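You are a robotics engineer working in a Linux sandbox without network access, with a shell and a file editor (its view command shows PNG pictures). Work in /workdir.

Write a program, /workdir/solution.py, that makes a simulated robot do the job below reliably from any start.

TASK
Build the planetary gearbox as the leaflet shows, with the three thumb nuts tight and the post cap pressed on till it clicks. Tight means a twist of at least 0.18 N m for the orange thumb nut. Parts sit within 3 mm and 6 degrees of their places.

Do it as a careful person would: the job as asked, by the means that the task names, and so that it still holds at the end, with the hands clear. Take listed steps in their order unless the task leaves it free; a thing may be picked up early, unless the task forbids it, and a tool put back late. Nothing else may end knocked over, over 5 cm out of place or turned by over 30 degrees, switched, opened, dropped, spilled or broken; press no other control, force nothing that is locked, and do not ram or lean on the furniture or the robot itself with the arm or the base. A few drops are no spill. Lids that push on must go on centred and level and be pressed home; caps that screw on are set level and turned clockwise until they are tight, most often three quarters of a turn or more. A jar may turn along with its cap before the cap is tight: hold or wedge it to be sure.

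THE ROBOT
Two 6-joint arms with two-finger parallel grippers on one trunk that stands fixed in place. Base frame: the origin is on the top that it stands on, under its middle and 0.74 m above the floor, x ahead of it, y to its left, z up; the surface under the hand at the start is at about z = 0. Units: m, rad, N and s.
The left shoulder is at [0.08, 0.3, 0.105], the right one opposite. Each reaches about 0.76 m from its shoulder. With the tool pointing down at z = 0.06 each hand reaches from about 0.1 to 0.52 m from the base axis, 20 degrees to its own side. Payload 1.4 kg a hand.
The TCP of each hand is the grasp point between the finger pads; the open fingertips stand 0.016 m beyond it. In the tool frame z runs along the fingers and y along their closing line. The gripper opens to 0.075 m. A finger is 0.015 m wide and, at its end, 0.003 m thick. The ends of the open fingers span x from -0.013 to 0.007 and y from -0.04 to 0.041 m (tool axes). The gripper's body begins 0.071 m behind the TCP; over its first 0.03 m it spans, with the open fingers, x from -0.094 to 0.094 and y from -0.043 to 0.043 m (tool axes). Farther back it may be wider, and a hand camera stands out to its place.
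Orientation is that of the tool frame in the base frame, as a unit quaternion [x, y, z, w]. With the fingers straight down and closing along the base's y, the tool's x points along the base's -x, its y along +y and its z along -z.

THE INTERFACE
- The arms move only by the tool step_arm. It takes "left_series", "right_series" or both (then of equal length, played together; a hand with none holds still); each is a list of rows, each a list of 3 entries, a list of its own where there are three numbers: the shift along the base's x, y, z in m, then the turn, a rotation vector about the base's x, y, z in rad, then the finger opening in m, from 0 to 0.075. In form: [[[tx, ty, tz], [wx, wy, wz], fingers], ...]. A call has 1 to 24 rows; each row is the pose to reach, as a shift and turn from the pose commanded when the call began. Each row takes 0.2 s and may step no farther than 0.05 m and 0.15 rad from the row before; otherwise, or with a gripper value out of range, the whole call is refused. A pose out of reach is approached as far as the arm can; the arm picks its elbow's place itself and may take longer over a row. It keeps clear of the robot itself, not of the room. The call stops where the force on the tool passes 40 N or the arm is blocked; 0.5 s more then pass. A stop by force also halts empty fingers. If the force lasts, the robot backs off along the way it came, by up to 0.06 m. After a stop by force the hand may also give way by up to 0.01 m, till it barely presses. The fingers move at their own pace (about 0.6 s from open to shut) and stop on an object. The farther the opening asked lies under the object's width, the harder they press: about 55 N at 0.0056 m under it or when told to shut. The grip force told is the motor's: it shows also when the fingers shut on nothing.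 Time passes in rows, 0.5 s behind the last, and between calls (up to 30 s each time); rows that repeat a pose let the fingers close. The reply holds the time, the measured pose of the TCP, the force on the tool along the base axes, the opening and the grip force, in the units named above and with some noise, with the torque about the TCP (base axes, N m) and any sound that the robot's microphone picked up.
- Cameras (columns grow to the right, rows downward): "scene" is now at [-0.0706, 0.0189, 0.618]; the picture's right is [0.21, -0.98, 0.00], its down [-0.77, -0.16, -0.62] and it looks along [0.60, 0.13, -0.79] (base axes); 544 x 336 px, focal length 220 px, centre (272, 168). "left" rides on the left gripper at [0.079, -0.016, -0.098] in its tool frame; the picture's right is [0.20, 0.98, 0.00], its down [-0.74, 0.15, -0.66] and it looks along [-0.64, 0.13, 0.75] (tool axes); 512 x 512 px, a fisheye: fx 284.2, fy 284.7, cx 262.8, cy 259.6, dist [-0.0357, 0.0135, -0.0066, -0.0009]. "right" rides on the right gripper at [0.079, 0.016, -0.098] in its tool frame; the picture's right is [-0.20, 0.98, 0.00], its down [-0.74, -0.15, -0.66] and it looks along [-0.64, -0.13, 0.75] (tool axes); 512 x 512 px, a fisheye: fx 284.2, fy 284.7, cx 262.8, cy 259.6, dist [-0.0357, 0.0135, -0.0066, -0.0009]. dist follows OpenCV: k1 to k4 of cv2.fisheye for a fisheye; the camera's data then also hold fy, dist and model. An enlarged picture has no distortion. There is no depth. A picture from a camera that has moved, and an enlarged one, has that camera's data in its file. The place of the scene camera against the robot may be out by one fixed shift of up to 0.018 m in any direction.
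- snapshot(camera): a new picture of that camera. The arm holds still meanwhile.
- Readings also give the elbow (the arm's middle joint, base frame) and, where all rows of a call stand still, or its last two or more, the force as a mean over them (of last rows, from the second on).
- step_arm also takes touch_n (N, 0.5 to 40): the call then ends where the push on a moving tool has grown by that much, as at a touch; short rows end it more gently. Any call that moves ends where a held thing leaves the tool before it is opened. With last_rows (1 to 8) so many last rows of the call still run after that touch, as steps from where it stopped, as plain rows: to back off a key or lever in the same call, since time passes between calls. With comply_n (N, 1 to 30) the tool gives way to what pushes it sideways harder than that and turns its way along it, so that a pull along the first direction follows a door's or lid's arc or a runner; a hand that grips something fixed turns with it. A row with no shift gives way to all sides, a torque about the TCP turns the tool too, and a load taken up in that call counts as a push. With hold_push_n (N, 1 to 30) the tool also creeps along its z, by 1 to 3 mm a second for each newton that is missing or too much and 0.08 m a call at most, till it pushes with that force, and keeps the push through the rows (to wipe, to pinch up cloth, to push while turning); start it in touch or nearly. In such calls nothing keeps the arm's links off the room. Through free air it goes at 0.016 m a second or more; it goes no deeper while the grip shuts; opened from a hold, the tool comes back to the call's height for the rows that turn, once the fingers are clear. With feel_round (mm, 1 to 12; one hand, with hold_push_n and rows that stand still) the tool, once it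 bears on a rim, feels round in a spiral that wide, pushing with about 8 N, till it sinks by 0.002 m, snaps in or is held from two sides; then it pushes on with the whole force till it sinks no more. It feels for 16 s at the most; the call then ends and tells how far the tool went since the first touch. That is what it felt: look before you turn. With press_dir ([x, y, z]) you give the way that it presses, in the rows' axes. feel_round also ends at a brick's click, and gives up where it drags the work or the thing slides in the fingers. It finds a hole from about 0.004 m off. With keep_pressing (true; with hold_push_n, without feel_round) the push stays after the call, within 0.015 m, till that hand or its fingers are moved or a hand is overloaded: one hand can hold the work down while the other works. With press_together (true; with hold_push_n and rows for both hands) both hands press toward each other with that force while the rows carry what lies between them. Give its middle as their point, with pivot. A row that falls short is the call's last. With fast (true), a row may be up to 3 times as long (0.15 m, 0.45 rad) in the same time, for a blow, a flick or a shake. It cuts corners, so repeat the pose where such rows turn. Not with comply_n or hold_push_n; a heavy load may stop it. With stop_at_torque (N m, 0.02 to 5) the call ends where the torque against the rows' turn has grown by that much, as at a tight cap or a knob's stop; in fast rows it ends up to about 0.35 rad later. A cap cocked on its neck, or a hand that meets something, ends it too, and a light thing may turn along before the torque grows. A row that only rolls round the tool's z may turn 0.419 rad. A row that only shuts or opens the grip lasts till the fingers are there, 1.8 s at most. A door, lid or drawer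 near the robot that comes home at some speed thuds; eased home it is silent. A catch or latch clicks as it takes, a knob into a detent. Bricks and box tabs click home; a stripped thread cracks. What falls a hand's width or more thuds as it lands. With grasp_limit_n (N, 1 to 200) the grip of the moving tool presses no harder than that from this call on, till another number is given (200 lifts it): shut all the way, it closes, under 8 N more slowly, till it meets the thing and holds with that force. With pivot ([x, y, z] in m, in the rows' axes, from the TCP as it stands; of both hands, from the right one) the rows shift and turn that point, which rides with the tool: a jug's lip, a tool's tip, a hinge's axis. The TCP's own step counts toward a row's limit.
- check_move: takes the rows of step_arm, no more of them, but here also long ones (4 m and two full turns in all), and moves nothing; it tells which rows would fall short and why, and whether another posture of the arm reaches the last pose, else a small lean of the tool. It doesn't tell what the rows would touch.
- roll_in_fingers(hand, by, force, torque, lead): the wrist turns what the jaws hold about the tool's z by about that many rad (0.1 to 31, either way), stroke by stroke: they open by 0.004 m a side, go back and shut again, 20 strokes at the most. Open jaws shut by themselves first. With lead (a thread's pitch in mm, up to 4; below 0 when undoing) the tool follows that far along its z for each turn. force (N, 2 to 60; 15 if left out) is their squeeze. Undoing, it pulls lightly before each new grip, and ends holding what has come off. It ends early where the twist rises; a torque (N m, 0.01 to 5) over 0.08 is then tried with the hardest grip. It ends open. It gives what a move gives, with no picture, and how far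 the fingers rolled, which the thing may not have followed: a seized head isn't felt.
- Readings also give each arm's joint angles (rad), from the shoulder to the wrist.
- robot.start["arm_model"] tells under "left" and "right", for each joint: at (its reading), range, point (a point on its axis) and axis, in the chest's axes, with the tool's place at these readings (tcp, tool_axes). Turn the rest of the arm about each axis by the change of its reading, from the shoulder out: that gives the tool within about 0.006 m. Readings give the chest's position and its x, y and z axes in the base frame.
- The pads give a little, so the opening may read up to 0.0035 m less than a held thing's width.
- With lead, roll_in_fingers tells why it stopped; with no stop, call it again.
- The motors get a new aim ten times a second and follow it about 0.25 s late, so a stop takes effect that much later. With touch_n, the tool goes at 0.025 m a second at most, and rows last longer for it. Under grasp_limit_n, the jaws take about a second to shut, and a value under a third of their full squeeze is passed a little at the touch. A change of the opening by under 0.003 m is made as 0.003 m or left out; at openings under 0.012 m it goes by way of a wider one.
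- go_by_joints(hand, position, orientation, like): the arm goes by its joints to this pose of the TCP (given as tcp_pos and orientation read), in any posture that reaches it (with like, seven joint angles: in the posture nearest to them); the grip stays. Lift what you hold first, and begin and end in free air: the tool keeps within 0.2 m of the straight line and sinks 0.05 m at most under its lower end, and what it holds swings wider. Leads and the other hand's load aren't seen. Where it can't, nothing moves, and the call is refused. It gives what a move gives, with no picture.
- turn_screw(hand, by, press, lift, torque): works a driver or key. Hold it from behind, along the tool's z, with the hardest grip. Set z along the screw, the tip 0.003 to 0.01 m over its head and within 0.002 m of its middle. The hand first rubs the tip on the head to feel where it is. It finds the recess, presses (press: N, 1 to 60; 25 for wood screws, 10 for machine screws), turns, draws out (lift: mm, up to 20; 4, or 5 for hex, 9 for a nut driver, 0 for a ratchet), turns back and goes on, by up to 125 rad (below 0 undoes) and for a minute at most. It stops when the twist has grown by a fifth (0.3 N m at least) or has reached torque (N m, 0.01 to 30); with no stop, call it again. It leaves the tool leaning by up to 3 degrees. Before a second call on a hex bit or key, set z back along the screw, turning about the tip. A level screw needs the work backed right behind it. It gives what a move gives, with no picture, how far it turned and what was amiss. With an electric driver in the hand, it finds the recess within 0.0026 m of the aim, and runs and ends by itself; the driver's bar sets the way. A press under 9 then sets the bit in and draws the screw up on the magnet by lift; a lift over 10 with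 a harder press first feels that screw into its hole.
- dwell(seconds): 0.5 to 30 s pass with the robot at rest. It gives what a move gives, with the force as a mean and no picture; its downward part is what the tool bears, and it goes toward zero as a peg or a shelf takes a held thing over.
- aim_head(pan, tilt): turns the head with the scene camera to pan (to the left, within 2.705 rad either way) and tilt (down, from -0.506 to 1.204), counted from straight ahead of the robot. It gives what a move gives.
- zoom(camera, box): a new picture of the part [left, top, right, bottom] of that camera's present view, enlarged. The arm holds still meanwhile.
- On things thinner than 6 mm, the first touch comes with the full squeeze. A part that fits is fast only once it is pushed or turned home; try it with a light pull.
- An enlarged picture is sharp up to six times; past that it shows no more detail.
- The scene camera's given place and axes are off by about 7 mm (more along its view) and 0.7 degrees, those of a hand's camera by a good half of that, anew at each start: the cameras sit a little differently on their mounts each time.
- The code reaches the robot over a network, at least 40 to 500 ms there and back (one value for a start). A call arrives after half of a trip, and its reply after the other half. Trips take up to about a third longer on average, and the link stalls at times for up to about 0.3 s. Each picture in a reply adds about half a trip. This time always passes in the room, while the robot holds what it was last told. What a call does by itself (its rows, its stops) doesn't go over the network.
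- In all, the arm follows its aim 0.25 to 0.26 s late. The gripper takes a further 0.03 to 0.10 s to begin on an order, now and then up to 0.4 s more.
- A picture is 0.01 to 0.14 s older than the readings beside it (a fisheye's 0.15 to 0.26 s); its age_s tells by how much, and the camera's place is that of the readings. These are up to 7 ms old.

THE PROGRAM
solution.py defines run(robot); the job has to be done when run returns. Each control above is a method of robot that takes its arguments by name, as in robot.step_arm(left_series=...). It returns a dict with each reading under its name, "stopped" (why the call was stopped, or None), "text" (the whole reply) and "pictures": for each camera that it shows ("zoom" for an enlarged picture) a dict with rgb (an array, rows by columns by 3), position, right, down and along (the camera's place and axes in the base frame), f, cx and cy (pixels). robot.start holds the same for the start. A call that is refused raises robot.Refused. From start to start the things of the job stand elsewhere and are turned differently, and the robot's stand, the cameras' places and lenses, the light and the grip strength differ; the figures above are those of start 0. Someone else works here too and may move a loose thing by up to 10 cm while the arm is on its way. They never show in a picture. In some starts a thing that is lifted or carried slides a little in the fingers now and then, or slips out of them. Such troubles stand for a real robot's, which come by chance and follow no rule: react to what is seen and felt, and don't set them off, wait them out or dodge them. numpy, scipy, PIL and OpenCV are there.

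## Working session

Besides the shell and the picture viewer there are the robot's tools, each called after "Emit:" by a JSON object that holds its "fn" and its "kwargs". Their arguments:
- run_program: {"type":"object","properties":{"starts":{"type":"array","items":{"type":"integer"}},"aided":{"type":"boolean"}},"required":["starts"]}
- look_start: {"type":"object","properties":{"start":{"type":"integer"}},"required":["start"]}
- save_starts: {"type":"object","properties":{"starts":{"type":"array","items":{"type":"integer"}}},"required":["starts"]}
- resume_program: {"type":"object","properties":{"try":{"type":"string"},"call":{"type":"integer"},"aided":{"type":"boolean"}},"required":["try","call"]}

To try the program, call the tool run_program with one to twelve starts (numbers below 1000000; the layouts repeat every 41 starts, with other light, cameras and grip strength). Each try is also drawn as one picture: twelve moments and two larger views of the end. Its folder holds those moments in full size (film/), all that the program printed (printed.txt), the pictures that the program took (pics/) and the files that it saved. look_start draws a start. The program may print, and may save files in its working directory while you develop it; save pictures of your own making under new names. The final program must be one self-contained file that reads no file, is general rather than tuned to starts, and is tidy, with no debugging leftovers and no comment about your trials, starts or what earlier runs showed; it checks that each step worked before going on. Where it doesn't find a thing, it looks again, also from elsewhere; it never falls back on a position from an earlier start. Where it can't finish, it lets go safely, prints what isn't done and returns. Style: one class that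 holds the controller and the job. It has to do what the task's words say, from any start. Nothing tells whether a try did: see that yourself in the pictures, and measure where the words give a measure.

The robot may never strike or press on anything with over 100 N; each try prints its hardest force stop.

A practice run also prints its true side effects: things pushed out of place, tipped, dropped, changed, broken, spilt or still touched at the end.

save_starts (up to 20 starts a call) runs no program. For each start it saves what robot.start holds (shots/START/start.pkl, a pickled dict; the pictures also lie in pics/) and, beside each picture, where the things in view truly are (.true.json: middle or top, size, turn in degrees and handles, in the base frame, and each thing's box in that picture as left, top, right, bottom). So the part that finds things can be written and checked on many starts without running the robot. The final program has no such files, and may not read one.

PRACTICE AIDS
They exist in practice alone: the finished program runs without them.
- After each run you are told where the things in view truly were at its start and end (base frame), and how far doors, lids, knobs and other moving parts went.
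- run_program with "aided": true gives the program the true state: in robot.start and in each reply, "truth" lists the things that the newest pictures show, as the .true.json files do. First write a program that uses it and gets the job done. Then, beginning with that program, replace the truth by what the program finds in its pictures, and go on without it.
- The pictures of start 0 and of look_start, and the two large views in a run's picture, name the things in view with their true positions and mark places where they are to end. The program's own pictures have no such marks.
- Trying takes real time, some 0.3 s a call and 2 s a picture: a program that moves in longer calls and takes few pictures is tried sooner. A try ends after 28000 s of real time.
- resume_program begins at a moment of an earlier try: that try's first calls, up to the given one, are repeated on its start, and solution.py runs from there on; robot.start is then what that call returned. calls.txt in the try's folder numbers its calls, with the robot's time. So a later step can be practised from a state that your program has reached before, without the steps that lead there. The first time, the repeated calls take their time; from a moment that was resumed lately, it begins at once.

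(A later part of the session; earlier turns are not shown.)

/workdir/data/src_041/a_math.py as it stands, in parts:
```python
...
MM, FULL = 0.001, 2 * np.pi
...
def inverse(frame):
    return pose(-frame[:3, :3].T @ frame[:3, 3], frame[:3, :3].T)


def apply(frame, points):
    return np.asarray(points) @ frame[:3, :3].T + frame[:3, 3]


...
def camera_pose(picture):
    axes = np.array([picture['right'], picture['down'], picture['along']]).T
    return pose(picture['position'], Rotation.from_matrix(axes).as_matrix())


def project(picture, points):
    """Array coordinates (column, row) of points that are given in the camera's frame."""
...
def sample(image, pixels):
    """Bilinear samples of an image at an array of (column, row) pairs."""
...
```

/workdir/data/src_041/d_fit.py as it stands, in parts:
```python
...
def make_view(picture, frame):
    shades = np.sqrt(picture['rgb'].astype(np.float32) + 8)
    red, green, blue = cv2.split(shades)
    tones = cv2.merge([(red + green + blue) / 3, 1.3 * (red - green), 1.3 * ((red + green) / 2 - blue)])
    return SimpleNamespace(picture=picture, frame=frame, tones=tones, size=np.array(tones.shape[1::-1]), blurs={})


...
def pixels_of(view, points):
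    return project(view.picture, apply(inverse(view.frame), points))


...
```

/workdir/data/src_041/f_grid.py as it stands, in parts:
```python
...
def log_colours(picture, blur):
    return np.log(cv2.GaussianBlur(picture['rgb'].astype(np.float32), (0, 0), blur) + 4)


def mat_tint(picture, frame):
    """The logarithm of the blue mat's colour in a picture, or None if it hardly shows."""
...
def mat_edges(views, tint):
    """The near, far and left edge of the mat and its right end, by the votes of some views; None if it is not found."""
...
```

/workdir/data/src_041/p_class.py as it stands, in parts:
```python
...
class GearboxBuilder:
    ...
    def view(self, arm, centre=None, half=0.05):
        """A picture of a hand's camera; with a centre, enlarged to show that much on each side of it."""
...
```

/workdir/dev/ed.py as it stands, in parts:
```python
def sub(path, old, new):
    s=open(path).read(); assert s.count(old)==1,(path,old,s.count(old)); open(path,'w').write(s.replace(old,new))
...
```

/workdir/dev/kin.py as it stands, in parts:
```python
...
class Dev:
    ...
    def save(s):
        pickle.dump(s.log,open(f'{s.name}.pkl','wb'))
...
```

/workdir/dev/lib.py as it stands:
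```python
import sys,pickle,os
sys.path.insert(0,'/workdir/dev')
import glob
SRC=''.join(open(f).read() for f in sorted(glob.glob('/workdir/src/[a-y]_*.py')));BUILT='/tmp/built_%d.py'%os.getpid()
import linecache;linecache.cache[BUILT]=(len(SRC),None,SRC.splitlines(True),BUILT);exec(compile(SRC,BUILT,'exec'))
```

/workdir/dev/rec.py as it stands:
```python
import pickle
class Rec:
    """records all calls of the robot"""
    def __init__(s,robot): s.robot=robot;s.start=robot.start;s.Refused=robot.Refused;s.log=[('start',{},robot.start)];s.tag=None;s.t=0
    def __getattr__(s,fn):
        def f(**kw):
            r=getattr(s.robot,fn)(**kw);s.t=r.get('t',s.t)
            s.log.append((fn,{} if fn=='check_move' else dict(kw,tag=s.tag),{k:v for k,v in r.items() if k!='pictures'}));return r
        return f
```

View /workdir/runs/041_start23/pics/005_scene.png

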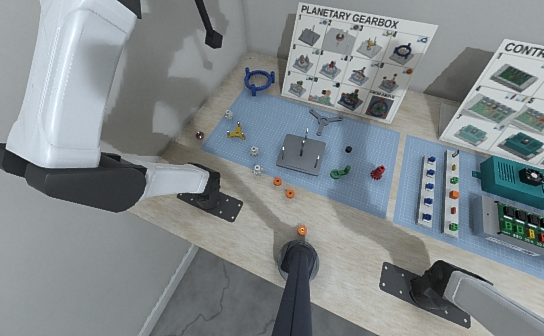

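View /workdir/runs/041_start22/film.png

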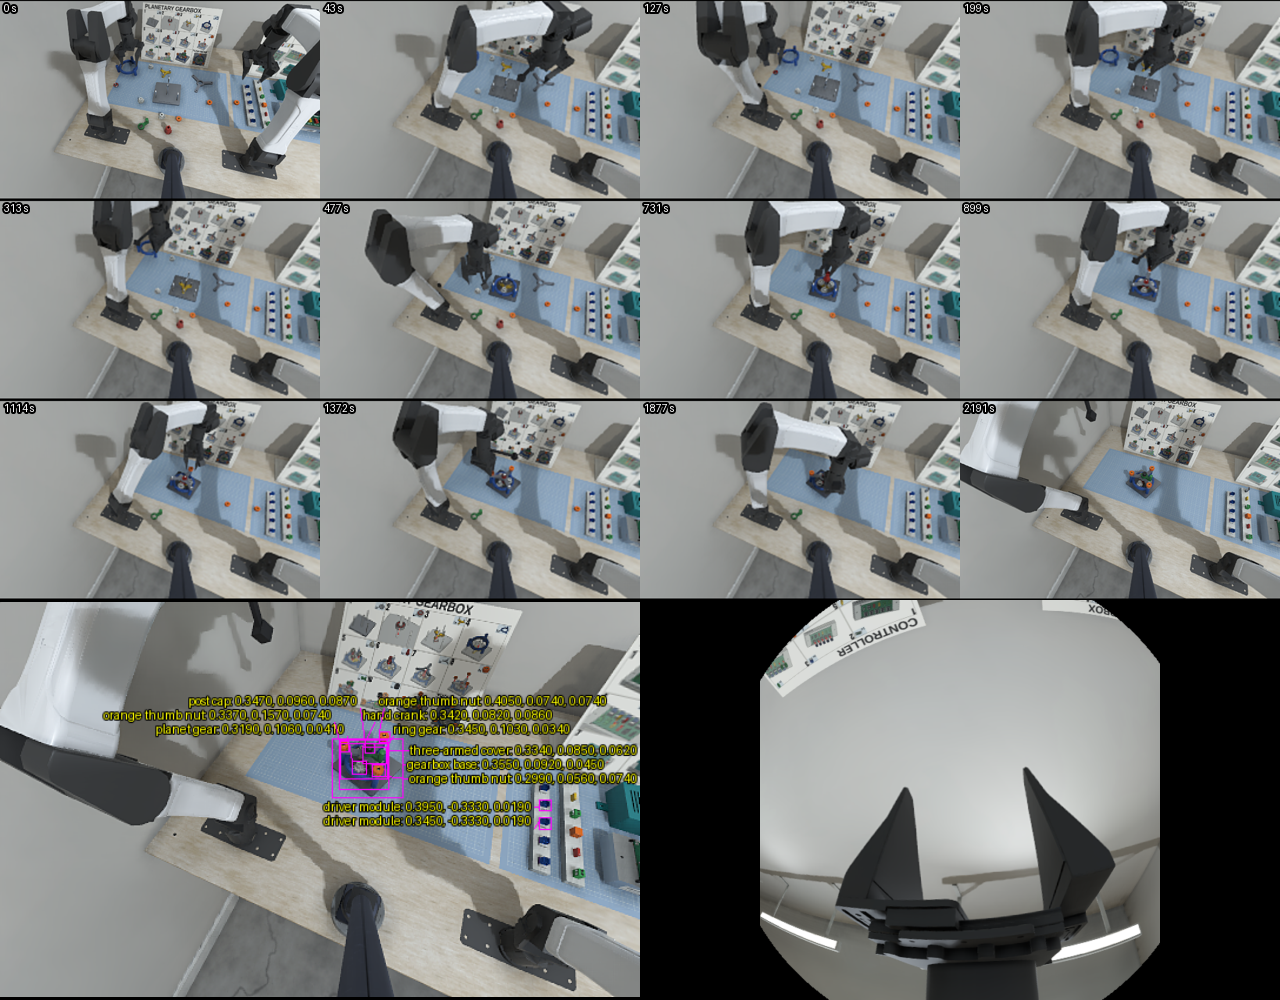

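```bash
cd /workdir; ls runs/041_start22/pics | wc -l; ls runs/041_start22/pics | tail -5; sed -n 1,5p runs/041_start22/calls.txt | cut -c1-300; tail -3 runs/041_start22/calls.txt | cut -c1-300; ls shots; cat dev/harness.py; cat dev/stub_full.py
```

```text
466
985_left.png
997_zoom.json
997_zoom.png
998_zoom.json
998_zoom.png
1 4.8 s step_arm
2 9.4 s step_arm
3 10.8 s aim_head
4 11.2 s snapshot
5 15.1 s step_arm
1761 2186.2 s zoom
1762 2186.7 s zoom
1763 2191.2 s step_arm
0
1
10
11
12
123
124
125
126
127
128
129
13
130
131
132
133
134
135
136
137
138
14
15
164
165
166
2
3
4
5
6
7
8
82
9
exec(open('/workdir/dev/lib.py').read())
import time,copy
from rec import Rec
cv2.setNumThreads(1)
np.set_printoptions(precision=1,suppress=True,linewidth=220)
def fmt(x):
    if isinstance(x,np.ndarray) and x.shape==(4,4): return '(%.1f %.1f %.1f y%.1f t%.1f)'%(*x[:3,3]*1e3,np.degrees(yaw_of(x)),np.degrees(tilt_of(x)))
    if isinstance(x,np.ndarray) and x.shape==(6,): return '[%.1f %.1f %.1f|%.1f %.1f %.1f]'%(*x[:3]*1e3,*np.degrees(x[3:]))
    if isinstance(x,(float,np.floating)): return '%.4g'%x
    if isinstance(x,SimpleNamespace) or (isinstance(x,list) and x and isinstance(x[0],tuple)): return ''
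    return str(x)
LIMIT=[100,6]
class Dev(GearboxBuilder):
    def note(s,*a):
        R=s.robot;n=len(R.log)-1+R.offset
        s.nset=getattr(s,'nset',0)+(a[0]=='SETBACK')
        R.notes.write('%d %s\n'%(n,' '.join(fmt(x) for x in a)));R.notes.flush()
        if len(a)>5 and isinstance(a[2],SimpleNamespace) and a[3] is not None:
            names={id(k.model):k.name for k in s.kinds.values()};names.update({id(m):i for i,m in enumerate(s.gripper.blockers)})
            p=a[2].picture
            pickle.dump(dict(n=n,what=a[0],kind=a[1],picture={**p,'rgb':cv2.imencode('.png',p['rgb'])[1].tobytes()},cam=a[2].frame,frame=a[3],conf=a[4],others=[(names[id(m)],f) for m,f in a[5] if id(m) in names]),R.fits);R.fits.flush()
    def state(s):
        def P(p): return None if p is None else {**vars(p),'kind':p.kind.name}
        return copy.deepcopy(dict(arms={k:{**{x:y for x,y in vars(a).items() if x!='blank'},'held':P(a.held)} for k,a in s.arms.items()},mat=s.mat,base=P(s.base),loose=[P(p) for p in s.loose],mounted=[P(p) for p in s.mounted],grid_shift=s.grid_shift,random=s.random))
    def restore(s,d):
        def P(p): return None if p is None else SimpleNamespace(**{**p,'kind':s.kinds[p['kind']]})
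        s.arms={k:SimpleNamespace(**{**vars(s.arms[k]),**a,'held':P(a['held'])}) for k,a in d['arms'].items()}
        s.mat,s.grid_shift,s.random=d['mat'],d['grid_shift'],d['random'];s.base=P(d['base']);s.loose=[P(p) for p in d['loose']];s.mounted=[P(p) for p in d['mounted']]
    def checkpoint(s,label):
        R=s.robot;n=len(R.log)-1+R.offset;R.states[n]=s.state();s.note('CHECKPOINT',label,'t=',R.t,'real',time.time()-R.t0,'cpu',time.process_time())
    def survey(s):
        s.skip=len(s.mounted)
        if s.base is None: super().survey()
    def mount(s,*step):
        if getattr(s,'skip',0): s.skip-=1;return
        s.checkpoint(step[0]);s.nset=0;return super().mount(*step)
    def ask(s,name,**a):
        if time.time()-s.robot.t0>LIMIT[0]*60 or getattr(s,'nset',0)>LIMIT[1]: s.note('ABORT');raise RuntimeError('dev guard')
        return super().ask(name,**a)
def begin(robot,resume=None):
    R=Rec(robot);R.offset=0;R.notes=open('notes.txt','w');R.fits=open('fits.pkl','wb');R.states={};R.t0=time.time()
    if resume:
        R.offset=resume[1];d=pickle.load(open('/workdir/runs/%s/states.pkl'%resume[0],'rb'));R.start=d['start'];g=Dev(R);g.restore(d[resume[1]])
        R.states={k:v for k,v in d.items() if k!='start' and k<=resume[1]}
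    else: g=Dev(R)
    return g
def end(g):
    R=g.robot;g.checkpoint('END')
    import resource;g.note('mem MB',resource.getrusage(resource.RUSAGE_SELF).ru_maxrss/1024)
    pickle.dump({'start':R.start,**R.states},open('states.pkl','wb'))
    pickle.dump([(fn,kw,{k:v for k,v in r.items() if k!='pictures'}) for fn,kw,r in R.log],open('log.pkl','wb'))
exec(open('/workdir/dev/harness.py').read())
def run(robot):
    g=begin(robot)
    try: g.build()
    finally: end(g)
```

```bash
cd /workdir; ls runs/041_start22/film; python - <<'EOF'
from PIL import Image
import glob
fs=sorted(glob.glob('runs/041_start22/film/*.png'))
ims=[Image.open(f) for f in fs]
print([ (f.split('/')[-1],i.size) for f,i in zip(fs,ims)])
W=Image.new('RGB',(4*380,2*300))
for k,i in enumerate(ims[4:12]):
    w,h=i.size
    W.paste(i.crop((int(w*.42),int(h*.25),int(w*.72),int(h*.62))).resize((380,300),Image.LANCZOS),(k%4*380,k//4*300))
W.save('/tmp/m.png')
EOF
ls runs/041_start22/pics | grep png | sort -n | tr '\n' ' '
```

```text
00_0s.png
01_43s.png
02_127s.png
03_199s.png
04_313s.png
05_477s.png
06_731s.png
07_899s.png
08_1114s.png
09_1372s.png
10_1877s.png
11_2191s.png
[('00_0s.png', (640, 400)), ('01_43s.png', (640, 400)), ('02_127s.png', (640, 400)), ('03_199s.png', (640, 400)), ('04_313s.png', (640, 400)), ('05_477s.png', (640, 400)), ('06_731s.png', (640, 400)), ('07_899s.png', (640, 400)), ('08_1114s.png', (640, 400)), ('09_1372s.png', (640, 400)), ('10_1877s.png', (640, 400)), ('11_2191s.png', (640, 400))]
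000_left.png 000_right.png 000_scene.png 005_scene.png 009_left.png 013_left.png 016_left.png 026_left.png 031_left.png 035_left.png 039_left.png 042_left.png 046_left.png 050_left.png 054_left.png 058_left.png 062_left.png 063_zoom.png 064_zoom.png 065_zoom.png 066_zoom.png 067_zoom.png 069_zoom.png 070_zoom.png 071_zoom.png 072_zoom.png 076_left.png 077_zoom.png 078_zoom.png 083_left.png 084_zoom.png 085_zoom.png 089_left.png 093_left.png 094_zoom.png 102_zoom.png 103_left.png 117_zoom.png 118_zoom.png 126_zoom.png 127_zoom.png 165_zoom.png 166_zoom.png 169_zoom.png 170_left.png 171_zoom.png 175_left.png 178_zoom.png 179_left.png 193_zoom.png 194_zoom.png 202_zoom.png 203_zoom.png 234_zoom.png 235_zoom.png 239_zoom.png 240_left.png 253_zoom.png 254_zoom.png 261_zoom.png 262_zoom.png 267_zoom.png 268_zoom.png 296_zoom.png 297_zoom.png 378_zoom.png 379_left.png 392_zoom.png 393_zoom.png 401_zoom.png 402_zoom.png 406_zoom.png 407_zoom.png 426_zoom.png 427_zoom.png 471_zoom.png 472_left.png 484_zoom.png 485_zoom.png 493_zoom.png 494_zoom.png 515_zoom.png 516_zoom.png 519_zoom.png 520_left.png 533_zoom.png 534_zoom.png 541_zoom.png 542_zoom.png 546_zoom.png 547_zoom.png 567_zoom.png 568_zoom.png 763_zoom.png 764_left.png 779_zoom.png 780_zoom.png 787_zoom.png 788_zoom.png 792_zoom.png 793_zoom.png 797_zoom.png 798_zoom.png 802_zoom.png 803_zoom.png 833_zoom.png 834_zoom.png 837_zoom.png 838_left.png 851_zoom.png 852_zoom.png 859_zoom.png 860_zoom.png 864_zoom.png 865_zoom.png 869_zoom.png 870_zoom.png 875_zoom.png 876_zoom.png 893_zoom.png 894_zoom.png 984_zoom.png 985_left.png 997_zoom.png 998_zoom.png 1005_zoom.png 1006_zoom.png 1011_zoom.png 1012_zoom.png 1026_zoom.png 1027_zoom.png 1032_zoom.png 1042_zoom.png 1051_zoom.png 1060_zoom.png 1070_zoom.png 1079_zoom.png 1092_zoom.png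 1102_zoom.png 1114_zoom.png 1132_zoom.png 1150_zoom.png 1162_zoom.png 1163_zoom.png 1171_zoom.png 1172_left.png 1185_zoom.png 1186_zoom.png 1193_zoom.png 1194_zoom.png 1207_zoom.png 1208_zoom.png 1213_zoom.png 1223_zoom.png 1234_zoom.png 1243_zoom.png 1252_zoom.png 1262_zoom.png 1271_zoom.png 1280_zoom.png 1296_zoom.png 1314_zoom.png 1324_zoom.png 1325_zoom.png 1333_zoom.png 1334_left.png 1346_zoom.png 1347_zoom.png 1354_zoom.png 1355_zoom.png 1359_zoom.png 1360_zoom.png 1372_zoom.png 1373_zoom.png 1385_zoom.png 1386_zoom.png 1391_zoom.png 1392_zoom.png 1404_zoom.png 1405_zoom.png 1417_zoom.png 1418_zoom.png 1422_zoom.png 1423_zoom.png 1435_zoom.png 1436_zoom.png 1440_zoom.png 1441_zoom.png 1451_zoom.png 1464_left.png 1467_zoom.png 1468_left.png 1471_left.png 1474_zoom.png 1475_left.png 1487_zoom.png 1488_zoom.png 1495_zoom.png 1496_zoom.png 1509_zoom.png 1510_zoom.png 1515_zoom.png 1525_zoom.png 1534_zoom.png 1544_zoom.png 1554_zoom.png 1565_zoom.png 1575_zoom.png 1584_zoom.png 1595_zoom.png 1613_zoom.png 1630_zoom.png 1631_zoom.png 1703_zoom.png 1704_left.png 1717_zoom.png 1718_zoom.png 1726_zoom.png 1727_zoom.png 1731_zoom.png 1732_zoom.png 1747_zoom.png 1748_zoom.png 1788_zoom.png 1789_left.png 1801_zoom.png 1802_zoom.png 1809_zoom.png 1810_zoom.png 1814_zoom.png 1815_zoom.png 1832_zoom.png 1833_zoom.png 
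```

View /tmp/m.png

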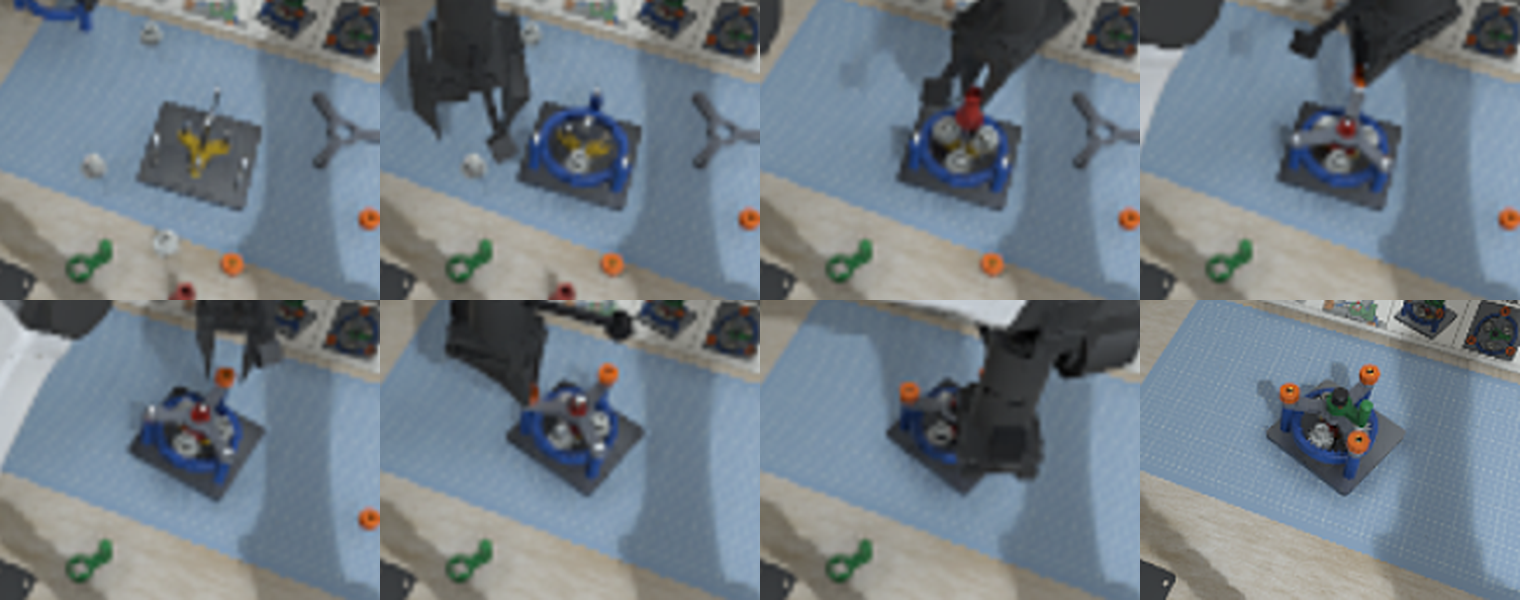

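```bash
cd /workdir; cat src/h_find.py; cat runs/041_start23/pics/005_scene.json; cat dev/offline.py | head -60
```

```text
# ---------------------------------------------------------------- finding parts by their colours
# A colour is the logarithm of red over green, of blue over green and of green, against the mat's; with deviations.

COLOURS = {
    'mat': ((0, 0, -0.1), (0.03, 0.03, 0.35)),
    'wood': ((0.2, -0.24, -0.2), (0.035, 0.055, 0.4)),
    'plain': ((0.1, -0.085, -0.4), (0.035, 0.05, 0.5)),
    'blue': ((-0.28, 0.38, -1.0), (0.12, 0.12, 0.45)),
    'yellow': ((0.27, -0.9, -0.3), (0.07, 0.2, 0.4)),
    'green': ((-0.42, -0.44, -0.5), (0.16, 0.14, 0.45)),
    'orange': ((0.68, -0.65, -0.5), (0.13, 0.2, 0.35)),
    'red': ((0.8, -0.14, -1.1), (0.22, 0.1, 0.45)),
}
LABELS = {name: number for number, name in enumerate([*COLOURS, 'dark'])}


def surroundings(values, size):
    """The median round each cell of a map, over a square of that many cells."""
    coarse = np.uint8(np.clip(values[::2, ::2] * 50 + 128, 0, 255))
    return (cv2.resize(cv2.medianBlur(coarse, int(size / 4) * 2 + 1), values.shape[::-1]) - 127.5) / 50


def colour_labels(shades, cell):
    """For each cell of a map, the number of its colour. Plain and dark are also judged against the surroundings."""
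    red, green, blue = cv2.split(shades)
    labels = np.argmin([sum(((channel - middle) / spread) ** 2 / 2 + float(np.log(spread)) for channel, middle, spread
                            in zip((red - green, blue - green, green), *colour)) for colour in COLOURS.values()], 0)
    paler = red - blue < surroundings(red - blue, 0.07 / cell) - 0.07
    labels[paler & (labels == LABELS['wood'])] = LABELS['plain']
    shade = surroundings(green, 0.07 / cell) - green
    labels[(shade > 0.15) & (red - green > 0.025) & (labels == LABELS['mat'])] = LABELS['plain']
    labels[(shade > np.where(labels == LABELS['plain'], 0.45, 0.7)) & (labels <= LABELS['plain'])] = LABELS['dark']
    return labels


def floor_map(view, tint, centre, half, cell, blockers):
    """The colours of a view, cast onto the table round a centre. What is hidden or out of view is -1."""
    low, steps = np.asarray(centre[:2]) - half, np.arange(int(2 * half / cell)) * cell
    ground = np.stack(np.broadcast_arrays(low[0] + steps[:, None], low[1] + steps, 0.0), -1)
    local = apply(inverse(view.frame), ground)
    pixels = project(view.picture, local)
    shown = (unit(local)[..., 2] > 0.55) & np.all((pixels >= 0) & (pixels < view.size), -1)
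    coarse = ground[::4, ::4]
    free = np.uint8(unhidden(view, coarse.reshape(-1, 3), blockers).reshape(coarse.shape[:2]))
    shown &= cv2.erode(free, np.ones((2, 2)), anchor=(0, 0)).repeat(4, 0).repeat(4, 1)[:len(steps), :len(steps)] > 0
    labels = colour_labels(sample(log_colours(view.picture, 0.8), pixels) - tint.astype(np.float32), cell)
    return SimpleNamespace(low=low, cell=cell, eye=view.frame[:3, 3], labels=np.where(shown, labels, -1))


def shadow_match(floor, signs, kind, frame, reach):
    """Slide a part's outline, as cast onto the table, over the map. Returns how well it fits at best, and where."""
    points = apply(frame, kind.dots)
    cast = floor.eye[:2] + (points[:, :2] - floor.eye[:2]) * floor.eye[2] / (floor.eye[2] - points[:, 2:])
    cells = np.rint((cast - floor.low) / floor.cell).astype(int)
    band, slack = int(np.ceil(4 * MM / floor.cell)), int(reach / floor.cell)
    corner = cells.min(0) - band - 1
    shadow = np.zeros(cells.max(0) - corner + band + 2, np.uint8)
    shadow[tuple((cells - corner).T)] = 1
    shadow = cv2.morphologyEx(shadow, cv2.MORPH_CLOSE, np.ones((3, 3), np.uint8))
    around = cv2.dilate(shadow, cv2.getStructuringElement(cv2.MORPH_ELLIPSE, (2 * band + 1,) * 2)) - shadow
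    template = (0.6 * shadow / shadow.sum() - 0.4 * around / around.sum()).astype(np.float32)
    shift = np.float32([[1, 0, slack - corner[1]], [0, 1, slack - corner[0]]])
    window = cv2.warpAffine(signs, shift, (shadow.shape[1] + 2 * slack, shadow.shape[0] + 2 * slack))
    scores = cv2.matchTemplate(window, template, cv2.TM_CCORR)
    best = np.array(np.unravel_index(np.argmax(scores), scores.shape))
    return scores.max(), pose(np.r_[(best - slack) * floor.cell * (1 - kind.height / 2 / floor.eye[2]), 0]) @ frame


def sightings(floor, kind, rest):
    """Scores and poses of what looks like this kind of part, resting in this way, on a map; the best first."""
    own = np.isin(floor.labels, [LABELS[name] for name in kind.colours])
    signs = np.where(floor.labels < 0, 0, 2 * own - 1).astype(np.float32)
    key = np.uint8(own if kind.colours[0] == 'plain' else floor.labels == LABELS[kind.colours[0]])
    key = cv2.morphologyEx(cv2.morphologyEx(key, cv2.MORPH_CLOSE, np.ones((2, 2))), cv2.MORPH_OPEN,
                           np.ones((int(np.ceil(kind.thinnest / floor.cell)),) * 2))
    _, _, stats, centres = cv2.connectedComponentsWithStats(key)
    areas, found = stats[1:, 4] * floor.cell ** 2 / kind.area, []
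    period = FULL if on_its_side(rest) else kind.outline_period
    for centre in centres[1:][(areas > 0.15) & (areas < 8)]:
        spot = floor.low + centre[::-1] * floor.cell
        spot += (floor.eye[:2] - spot) * kind.height / 3 / floor.eye[2]
        score, frame = max((shadow_match(floor, signs, kind, upright(*spot, 0, yaw) @ rest, 0.01 + 0.5 * kind.radius)
                            for yaw in np.arange(0, period or 0.1, 0.2)), key=lambda match: match[0])
        if score > 0.25:
            trials = [spun(frame, yaw) for yaw in np.linspace(-0.15, 0.15, 7)] if period else [frame]
            found.append(max((shadow_match(floor, signs, kind, trial, 0.008) for trial in trials),
                             key=lambda match: match[0]))
    return sorted(found, key=lambda match: -match[0])
{"position": [-0.0868, 0.0308, 0.6056], "right": [0.3878, -0.9218, 0.0], "down": [-0.7999, -0.3365, -0.497], "along": [0.4581, 0.1927, -0.8677], "f": 214.1, "cx": 272.0, "cy": 168.0, "age_s": 0.026}exec(open('/workdir/dev/harness.py').read())
import io
class Fake:
    Refused=RuntimeError
    def __init__(s,start): s.start=start;s.log=[0];s.offset=0;s.notes=io.StringIO();s.fits=io.BytesIO();s.t0=time.time();s.t=0
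def offline(run,n):
    d=pickle.load(open('/workdir/runs/%s/states.pkl'%run,'rb'));g=Dev(Fake(d['start']));g.restore(d[n]);g.barred=lambda arm,postures,opening:np.zeros(len(postures),bool);return g
```

```bash
cd /workdir; cat src/f_grid.py | grep -n "def mat_edges" -A40; cat > dev/top.py <<'EOF'
exec(open('/workdir/dev/lib.py').read())
import json,glob,sys
from PIL import Image
def load(f):
    p=json.load(open(f[:-4]+'.json'));p={k:(np.array(v) if isinstance(v,list) else v) for k,v in p.items()};p['rgb']=np.array(Image.open(f).convert('RGB'));return p
tiles=[]
for d in sys.argv[1:]:
    f=sorted(glob.glob(d+'/pics/00[3-9]_scene.png'))[0];p=load(f);cam=camera_pose(p)
    tint=mat_tint(p,cam);m=mat_edges([make_view(p,cam)],tint)
    xs=m.far+np.linspace(0.25,-0.15,200);ys=m.left+np.linspace(0.15,-0.75,450)
    g=np.stack(np.broadcast_arrays(xs[:,None],ys,0.0),-1);px=project(p,apply(inverse(cam),g)).astype(np.float32)
    im=cv2.remap(p['rgb'],px[...,0],px[...,1],cv2.INTER_CUBIC)
    for dy in (0,-.1,-.2,-.3,-.64): cv2.line(im,(int((0.15-dy)/0.002),115),(int((0.15-dy)/0.002),135),(255,0,0),1)
    for dx in (0,.05,.1,.15,.2): cv2.line(im,(60,int((0.25-dx)/0.002)),(80,int((0.25-dx)/0.002)),(255,0,0),1)
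    cv2.putText(im,d.split('/')[-1]+' far %.3f left %.3f right %.3f'%(m.far,m.left,m.right),(2,195),0,0.4,(0,0,0),1);tiles.append(im)
while len(tiles)%3: tiles.append(tiles[0]*0)
Image.fromarray(np.vstack([np.hstack(tiles[i:i+3]) for i in range(0,len(tiles),3)])).save('/tmp/m.png')
EOF
python dev/top.py runs/041_start2[1-8] runs/040_start{287,288,290,292,294,302,303}
```

```text
30:def mat_edges(views, tint):
31-    """The near, far and left edge of the mat and its right end, by the votes of some views; None if it is not found."""
32-    xs, ys = np.arange(0.0, 0.7, 0.003), np.arange(-0.4, 0.9, 0.003)
33-    ground = np.stack(np.broadcast_arrays(xs[:, None], ys, 0.0), -1)
34-    votes, seen = np.zeros((2, len(xs), len(ys)))
35-    for view in views:
36-        shown = in_view(view, ground)
37-        if view.picture.get('model') == 'fisheye':
38-            shown &= in_clear_view(apply(inverse(view.frame), ground), 0.55)
39-        votes += shown * sample(mat_pixels(view.picture, tint).astype(np.float32), pixels_of(view, ground))
40-        seen += shown
41-    middle = np.abs(ys) < 0.33
42-    rows = votes[:, middle].sum(1) / (seen[:, middle].sum(1) + 20) > 0.3
43-    columns = votes[rows].sum(0) / (seen[rows].sum(0) + 20) > 0.3
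44-    if rows.sum() < 60 or not columns.any():
45-        return None
46-    left = ys[columns].max()
47-    return SimpleNamespace(near=xs[rows].min(), far=xs[rows].max(), left=left, right=left - MAT_LENGTH)
48-
49-
50-def in_clear_view(points, farthest):
51-    """Whether points in a hand camera's frame are near enough and show ahead of the fingers."""
52-    ahead = (unit(points)[..., 2] > 0.7) & (points[..., 1] < 0.05 * points[..., 2])
53-    return ahead & (np.linalg.norm(points, axis=-1) < farthest)
54-
55-
56-def grid_ridges(picture, tint):
57-    """Pixels on the mat's pale lines, with the lines' normals and strengths."""
58-    shade = cv2.GaussianBlur(picture['rgb'][..., :2].astype(np.float32).sum(2), (0, 0), 1)
59-    x, y = cv2.Sobel(shade, -1, 1, 0) / 8, cv2.Sobel(shade, -1, 0, 1) / 8
60-    xx, yy, xy = (cv2.Sobel(shade, -1, *order) / 4 for order in ((2, 0), (0, 2), (1, 1)))
61-    spread = np.hypot((xx - yy) / 2, xy)
62-    across, along = spread - (xx + yy) / 2, spread + (xx + yy) / 2
63-    normals = polar(1, np.arctan2(2 * xy, xx - yy) / 2 + np.pi / 2)
64-    shift = (x * normals[..., 0] + y * normals[..., 1]) / np.maximum(across, 1e-3)
65-    on_mat = cv2.erode(mat_pixels(picture, tint).astype(np.uint8), np.ones((7, 7))) > 0
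66-    found = on_mat & (across > 2) & (np.abs(along) < 0.3 * across) & (np.abs(shift) < 0.5)
67-    return np.argwhere(found)[:, ::-1] + normals[found] * shift[found, None], normals[found], across[found]
68-
69-
70-def on_plane(frame, directions, height=0.0):
```

View /tmp/m.png

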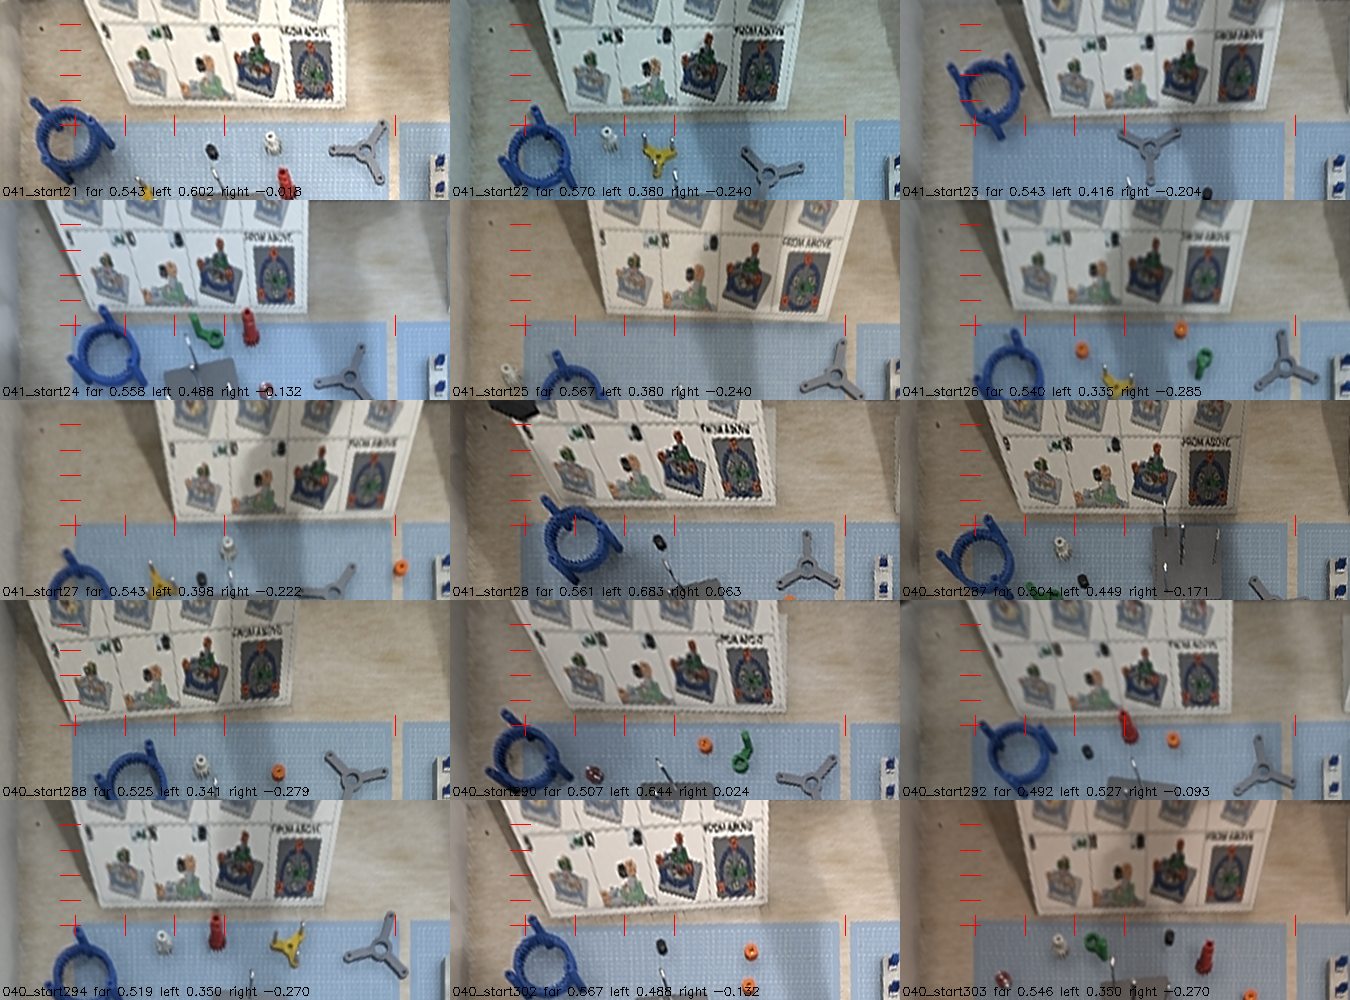

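```bash
cd /workdir; sed -n 1,29p src/f_grid.py; grep -n "def make_view" -A14 src/*.py; grep -n "def sample" -A10 src/*.py; grep -n "def in_view" -A8 src/*.py;grep -n "def pixels_of" -A5 src/*.py; grep -n "def log_colours" -A6 src/*.py; grep -n "mat\.far" src/*.py; ls -d runs/03[4-9]* runs/04* | wc -l
```

```text
# ---------------------------------------------------------------- the cutting mat as a measuring grid

GRID_PITCH, GRID_BOLD, GRID_HEIGHT, MAT_LENGTH = 0.01, 5, 0.55 * MM, 0.62


def log_colours(picture, blur):
    return np.log(cv2.GaussianBlur(picture['rgb'].astype(np.float32), (0, 0), blur) + 4)


def mat_tint(picture, frame):
    """The logarithm of the blue mat's colour in a picture, or None if it hardly shows."""
    pixels = np.mgrid[:picture['rgb'].shape[1]:3, :picture['rgb'].shape[0]:3].reshape(2, -1).T
    x, y, _ = on_plane(frame, rays(picture, pixels)).T
    shades = log_colours(picture, 2)[pixels[:, 1], pixels[:, 0]]
    blueness = shades[:, 2] - shades[:, 0]
    likely = (x > 0.15) & (x < 0.47) & (np.abs(y) < 0.4) & (blueness > -0.02) & (blueness < 0.62) & (shades[:, 1] > 4)
    if likely.sum() < 300:
        return None
    return np.median(shades[likely & (blueness > np.percentile(blueness[likely], 80) - 0.1)], 0)


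def mat_pixels(picture, tint):
    shades = log_colours(picture, 2) - tint
    blueness = shades[..., 2] - shades[..., 0]
    return (blueness > -0.12) & (blueness < 0.25) & (shades[..., 1] > -0.8)


src/d_fit.py:5:def make_view(picture, frame):
src/d_fit.py-6-    shades = np.sqrt(picture['rgb'].astype(np.float32) + 8)
src/d_fit.py-7-    red, green, blue = cv2.split(shades)
src/d_fit.py-8-    tones = cv2.merge([(red + green + blue) / 3, 1.3 * (red - green), 1.3 * ((red + green) / 2 - blue)])
src/d_fit.py-9-    return SimpleNamespace(picture=picture, frame=frame, tones=tones, size=np.array(tones.shape[1::-1]), blurs={})
src/d_fit.py-10-
src/d_fit.py-11-
src/d_fit.py-12-def blurred(view, sigma):
src/d_fit.py-13-    if sigma not in view.blurs:
src/d_fit.py-14-        view.blurs[sigma] = cv2.GaussianBlur(view.tones, (0, 0), sigma)
src/d_fit.py-15-    return view.blurs[sigma]
src/d_fit.py-16-
src/d_fit.py-17-
src/d_fit.py-18-def pixels_of(view, points):
src/d_fit.py-19-    return project(view.picture, apply(inverse(view.frame), points))
src/a_math.py:118:def sample(image, pixels):
src/a_math.py-119-    """Bilinear samples of an image at an array of (column, row) pairs."""
src/a_math.py-120-    grid = pixels.astype(np.float32).reshape(-1, 2)
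src/a_math.py-121-    count = len(grid)
src/a_math.py-122-    grid = np.concatenate([grid, np.zeros((-count % 256 or 256, 2), np.float32)]).reshape(-1, 256, 2)
src/a_math.py-123-    values = cv2.remap(image, grid, None, cv2.INTER_LINEAR, borderMode=cv2.BORDER_REPLICATE)
src/a_math.py-124-    return values.reshape(-1, *image.shape[2:])[:count].reshape(*pixels.shape[:-1], *image.shape[2:])
src/a_math.py-125-
src/d_fit.py:22:def in_view(view, points, margin=4):
src/d_fit.py-23-    local = apply(inverse(view.frame), points)
src/d_fit.py-24-    pixels = project(view.picture, local)
src/d_fit.py-25-    return (local[..., 2] > 0.02) & np.all((pixels > margin) & (pixels < view.size - margin), -1)
src/d_fit.py-26-
src/d_fit.py-27-
src/d_fit.py-28-def unhidden(view, points, bodies):
src/d_fit.py-29-    free = np.ones(len(points), bool)
src/d_fit.py-30-    for model, frame in bodies:
src/d_fit.py:18:def pixels_of(view, points):
src/d_fit.py-19-    return project(view.picture, apply(inverse(view.frame), points))
src/d_fit.py-20-
src/d_fit.py-21-
src/d_fit.py-22-def in_view(view, points, margin=4):
src/d_fit.py-23-    local = apply(inverse(view.frame), points)
src/f_grid.py:8:def log_colours(picture, blur):
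src/f_grid.py-9-    return np.log(cv2.GaussianBlur(picture['rgb'].astype(np.float32), (0, 0), blur) + 4)
src/f_grid.py-10-
src/f_grid.py-11-
src/f_grid.py-12-def mat_tint(picture, frame):
src/f_grid.py-13-    """The logarithm of the blue mat's colour in a picture, or None if it hardly shows."""
src/f_grid.py-14-    pixels = np.mgrid[:picture['rgb'].shape[1]:3, :picture['rgb'].shape[0]:3].reshape(2, -1).T
src/q_travel.py:21:        leaflet = (self.mat.far - x) * 0.94 + z * 0.34 - 0.7 * radius
src/q_travel.py:86:        return plates + [(self.flange, np.eye(4)), (self.other_kit, upright(self.mat.far, self.mat.right))]
src/q_travel.py:102:                self.mat.far, self.mat.left = self.mat.far - 0.03, self.mat.left - 0.02
src/q_travel.py:125:        spots = table_spots(self.mat.near + 0.03, self.mat.far, self.mat.right + 0.03, self.mat.left)
src/r_look.py:66:                   and -0.12 < guess[0, 3] < self.mat.far + 0.025 and guess[1, 3] < self.mat.left + 0.1]
src/r_look.py:109:        spots = table_spots(-0.05, mat.far + 0.04, mat.right - 0.07, mat.left + 0.09)
src/s_plan.py:118:        frames = [upright(self.random.uniform(max(mat.near - 0.03, 0.15), mat.far - 0.06),
64
```

```bash
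cd /workdir; python - <<'EOF'
exec(open('dev/ed.py').read())
sub('src/f_grid.py', '''def in_clear_view(points, farthest):''', '''def leaflet_inset(view, mat):
    """How far right of the mat's left edge the leaflet behind it begins: where a sheet that wide shows most print."""
    cell = 0.004
    ys, heights = mat.left + np.arange(0.06, -0.68, -cell), np.arange(0.005, 0.1, cell)[:, None]
    sheet = np.stack(np.broadcast_arrays(mat.far + 0.02 + LEAFLET_LEAN * heights, ys, heights), -1)
    shades = log_colours(view.picture, 0.6).mean(2)
    detail = np.abs(shades - cv2.GaussianBlur(shades, (0, 0), 2))
    profile = np.minimum(sample(detail, pixels_of(view, sheet)), 0.06).mean(0)
    sums = np.convolve(profile, np.ones(int(LEAFLET_WIDTH / cell)), 'valid')
    return mat.left - ys[np.argmax(sums)]


def in_clear_view(points, farthest):''')
sub('src/f_grid.py', '''0.55 * MM, 0.62
''', '''0.55 * MM, 0.62
LEAFLET_WIDTH, LEAFLET_LEAN = 0.44, 0.36
''')
EOF
cat > dev/leaf.py <<'EOF'
exec(open('/workdir/dev/lib.py').read())
import json,glob,sys
from PIL import Image
def load(f):
    p=json.load(open(f[:-4]+'.json'));p={k:(np.array(v) if isinstance(v,list) else v) for k,v in p.items()};p['rgb']=np.array(Image.open(f).convert('RGB'));return p
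tiles=[]
for d in sys.argv[1:]:
    fs=sorted(glob.glob(d+'/pics/00[3-9]_scene.png'))
    if not fs: continue
    p=load(fs[0]);cam=camera_pose(p);v=make_view(p,cam)
    tint=mat_tint(p,cam);m=mat_edges([v],tint);ins=leaflet_inset(v,m)
    hs=np.linspace(0.15,-0.03,60)[:,None];ys=m.left+np.linspace(0.15,-0.75,300)
    g=np.stack(np.broadcast_arrays(m.far+0.02+0.36*hs,ys,hs),-1);px=project(p,apply(inverse(cam),g)).astype(np.float32)
    im=cv2.remap(p['rgb'],px[...,0],px[...,1],cv2.INTER_CUBIC)
    for dy in (-ins,-ins-LEAFLET_WIDTH): cv2.line(im,(int((0.15-dy)/0.003),0),(int((0.15-dy)/0.003),60),(255,0,0),1)
    cv2.putText(im,d.split('/')[-1]+' %.3f'%ins,(2,58),0,0.35,(255,255,0),1);tiles.append(im)
while len(tiles)%5: tiles.append(tiles[0]*0)
Image.fromarray(np.vstack([np.hstack(tiles[i:i+5]) for i in range(0,len(tiles),5)])).save('/tmp/m.png')
EOF
python dev/leaf.py runs/03[1-9]* runs/04*
```

```text
(no output)
```

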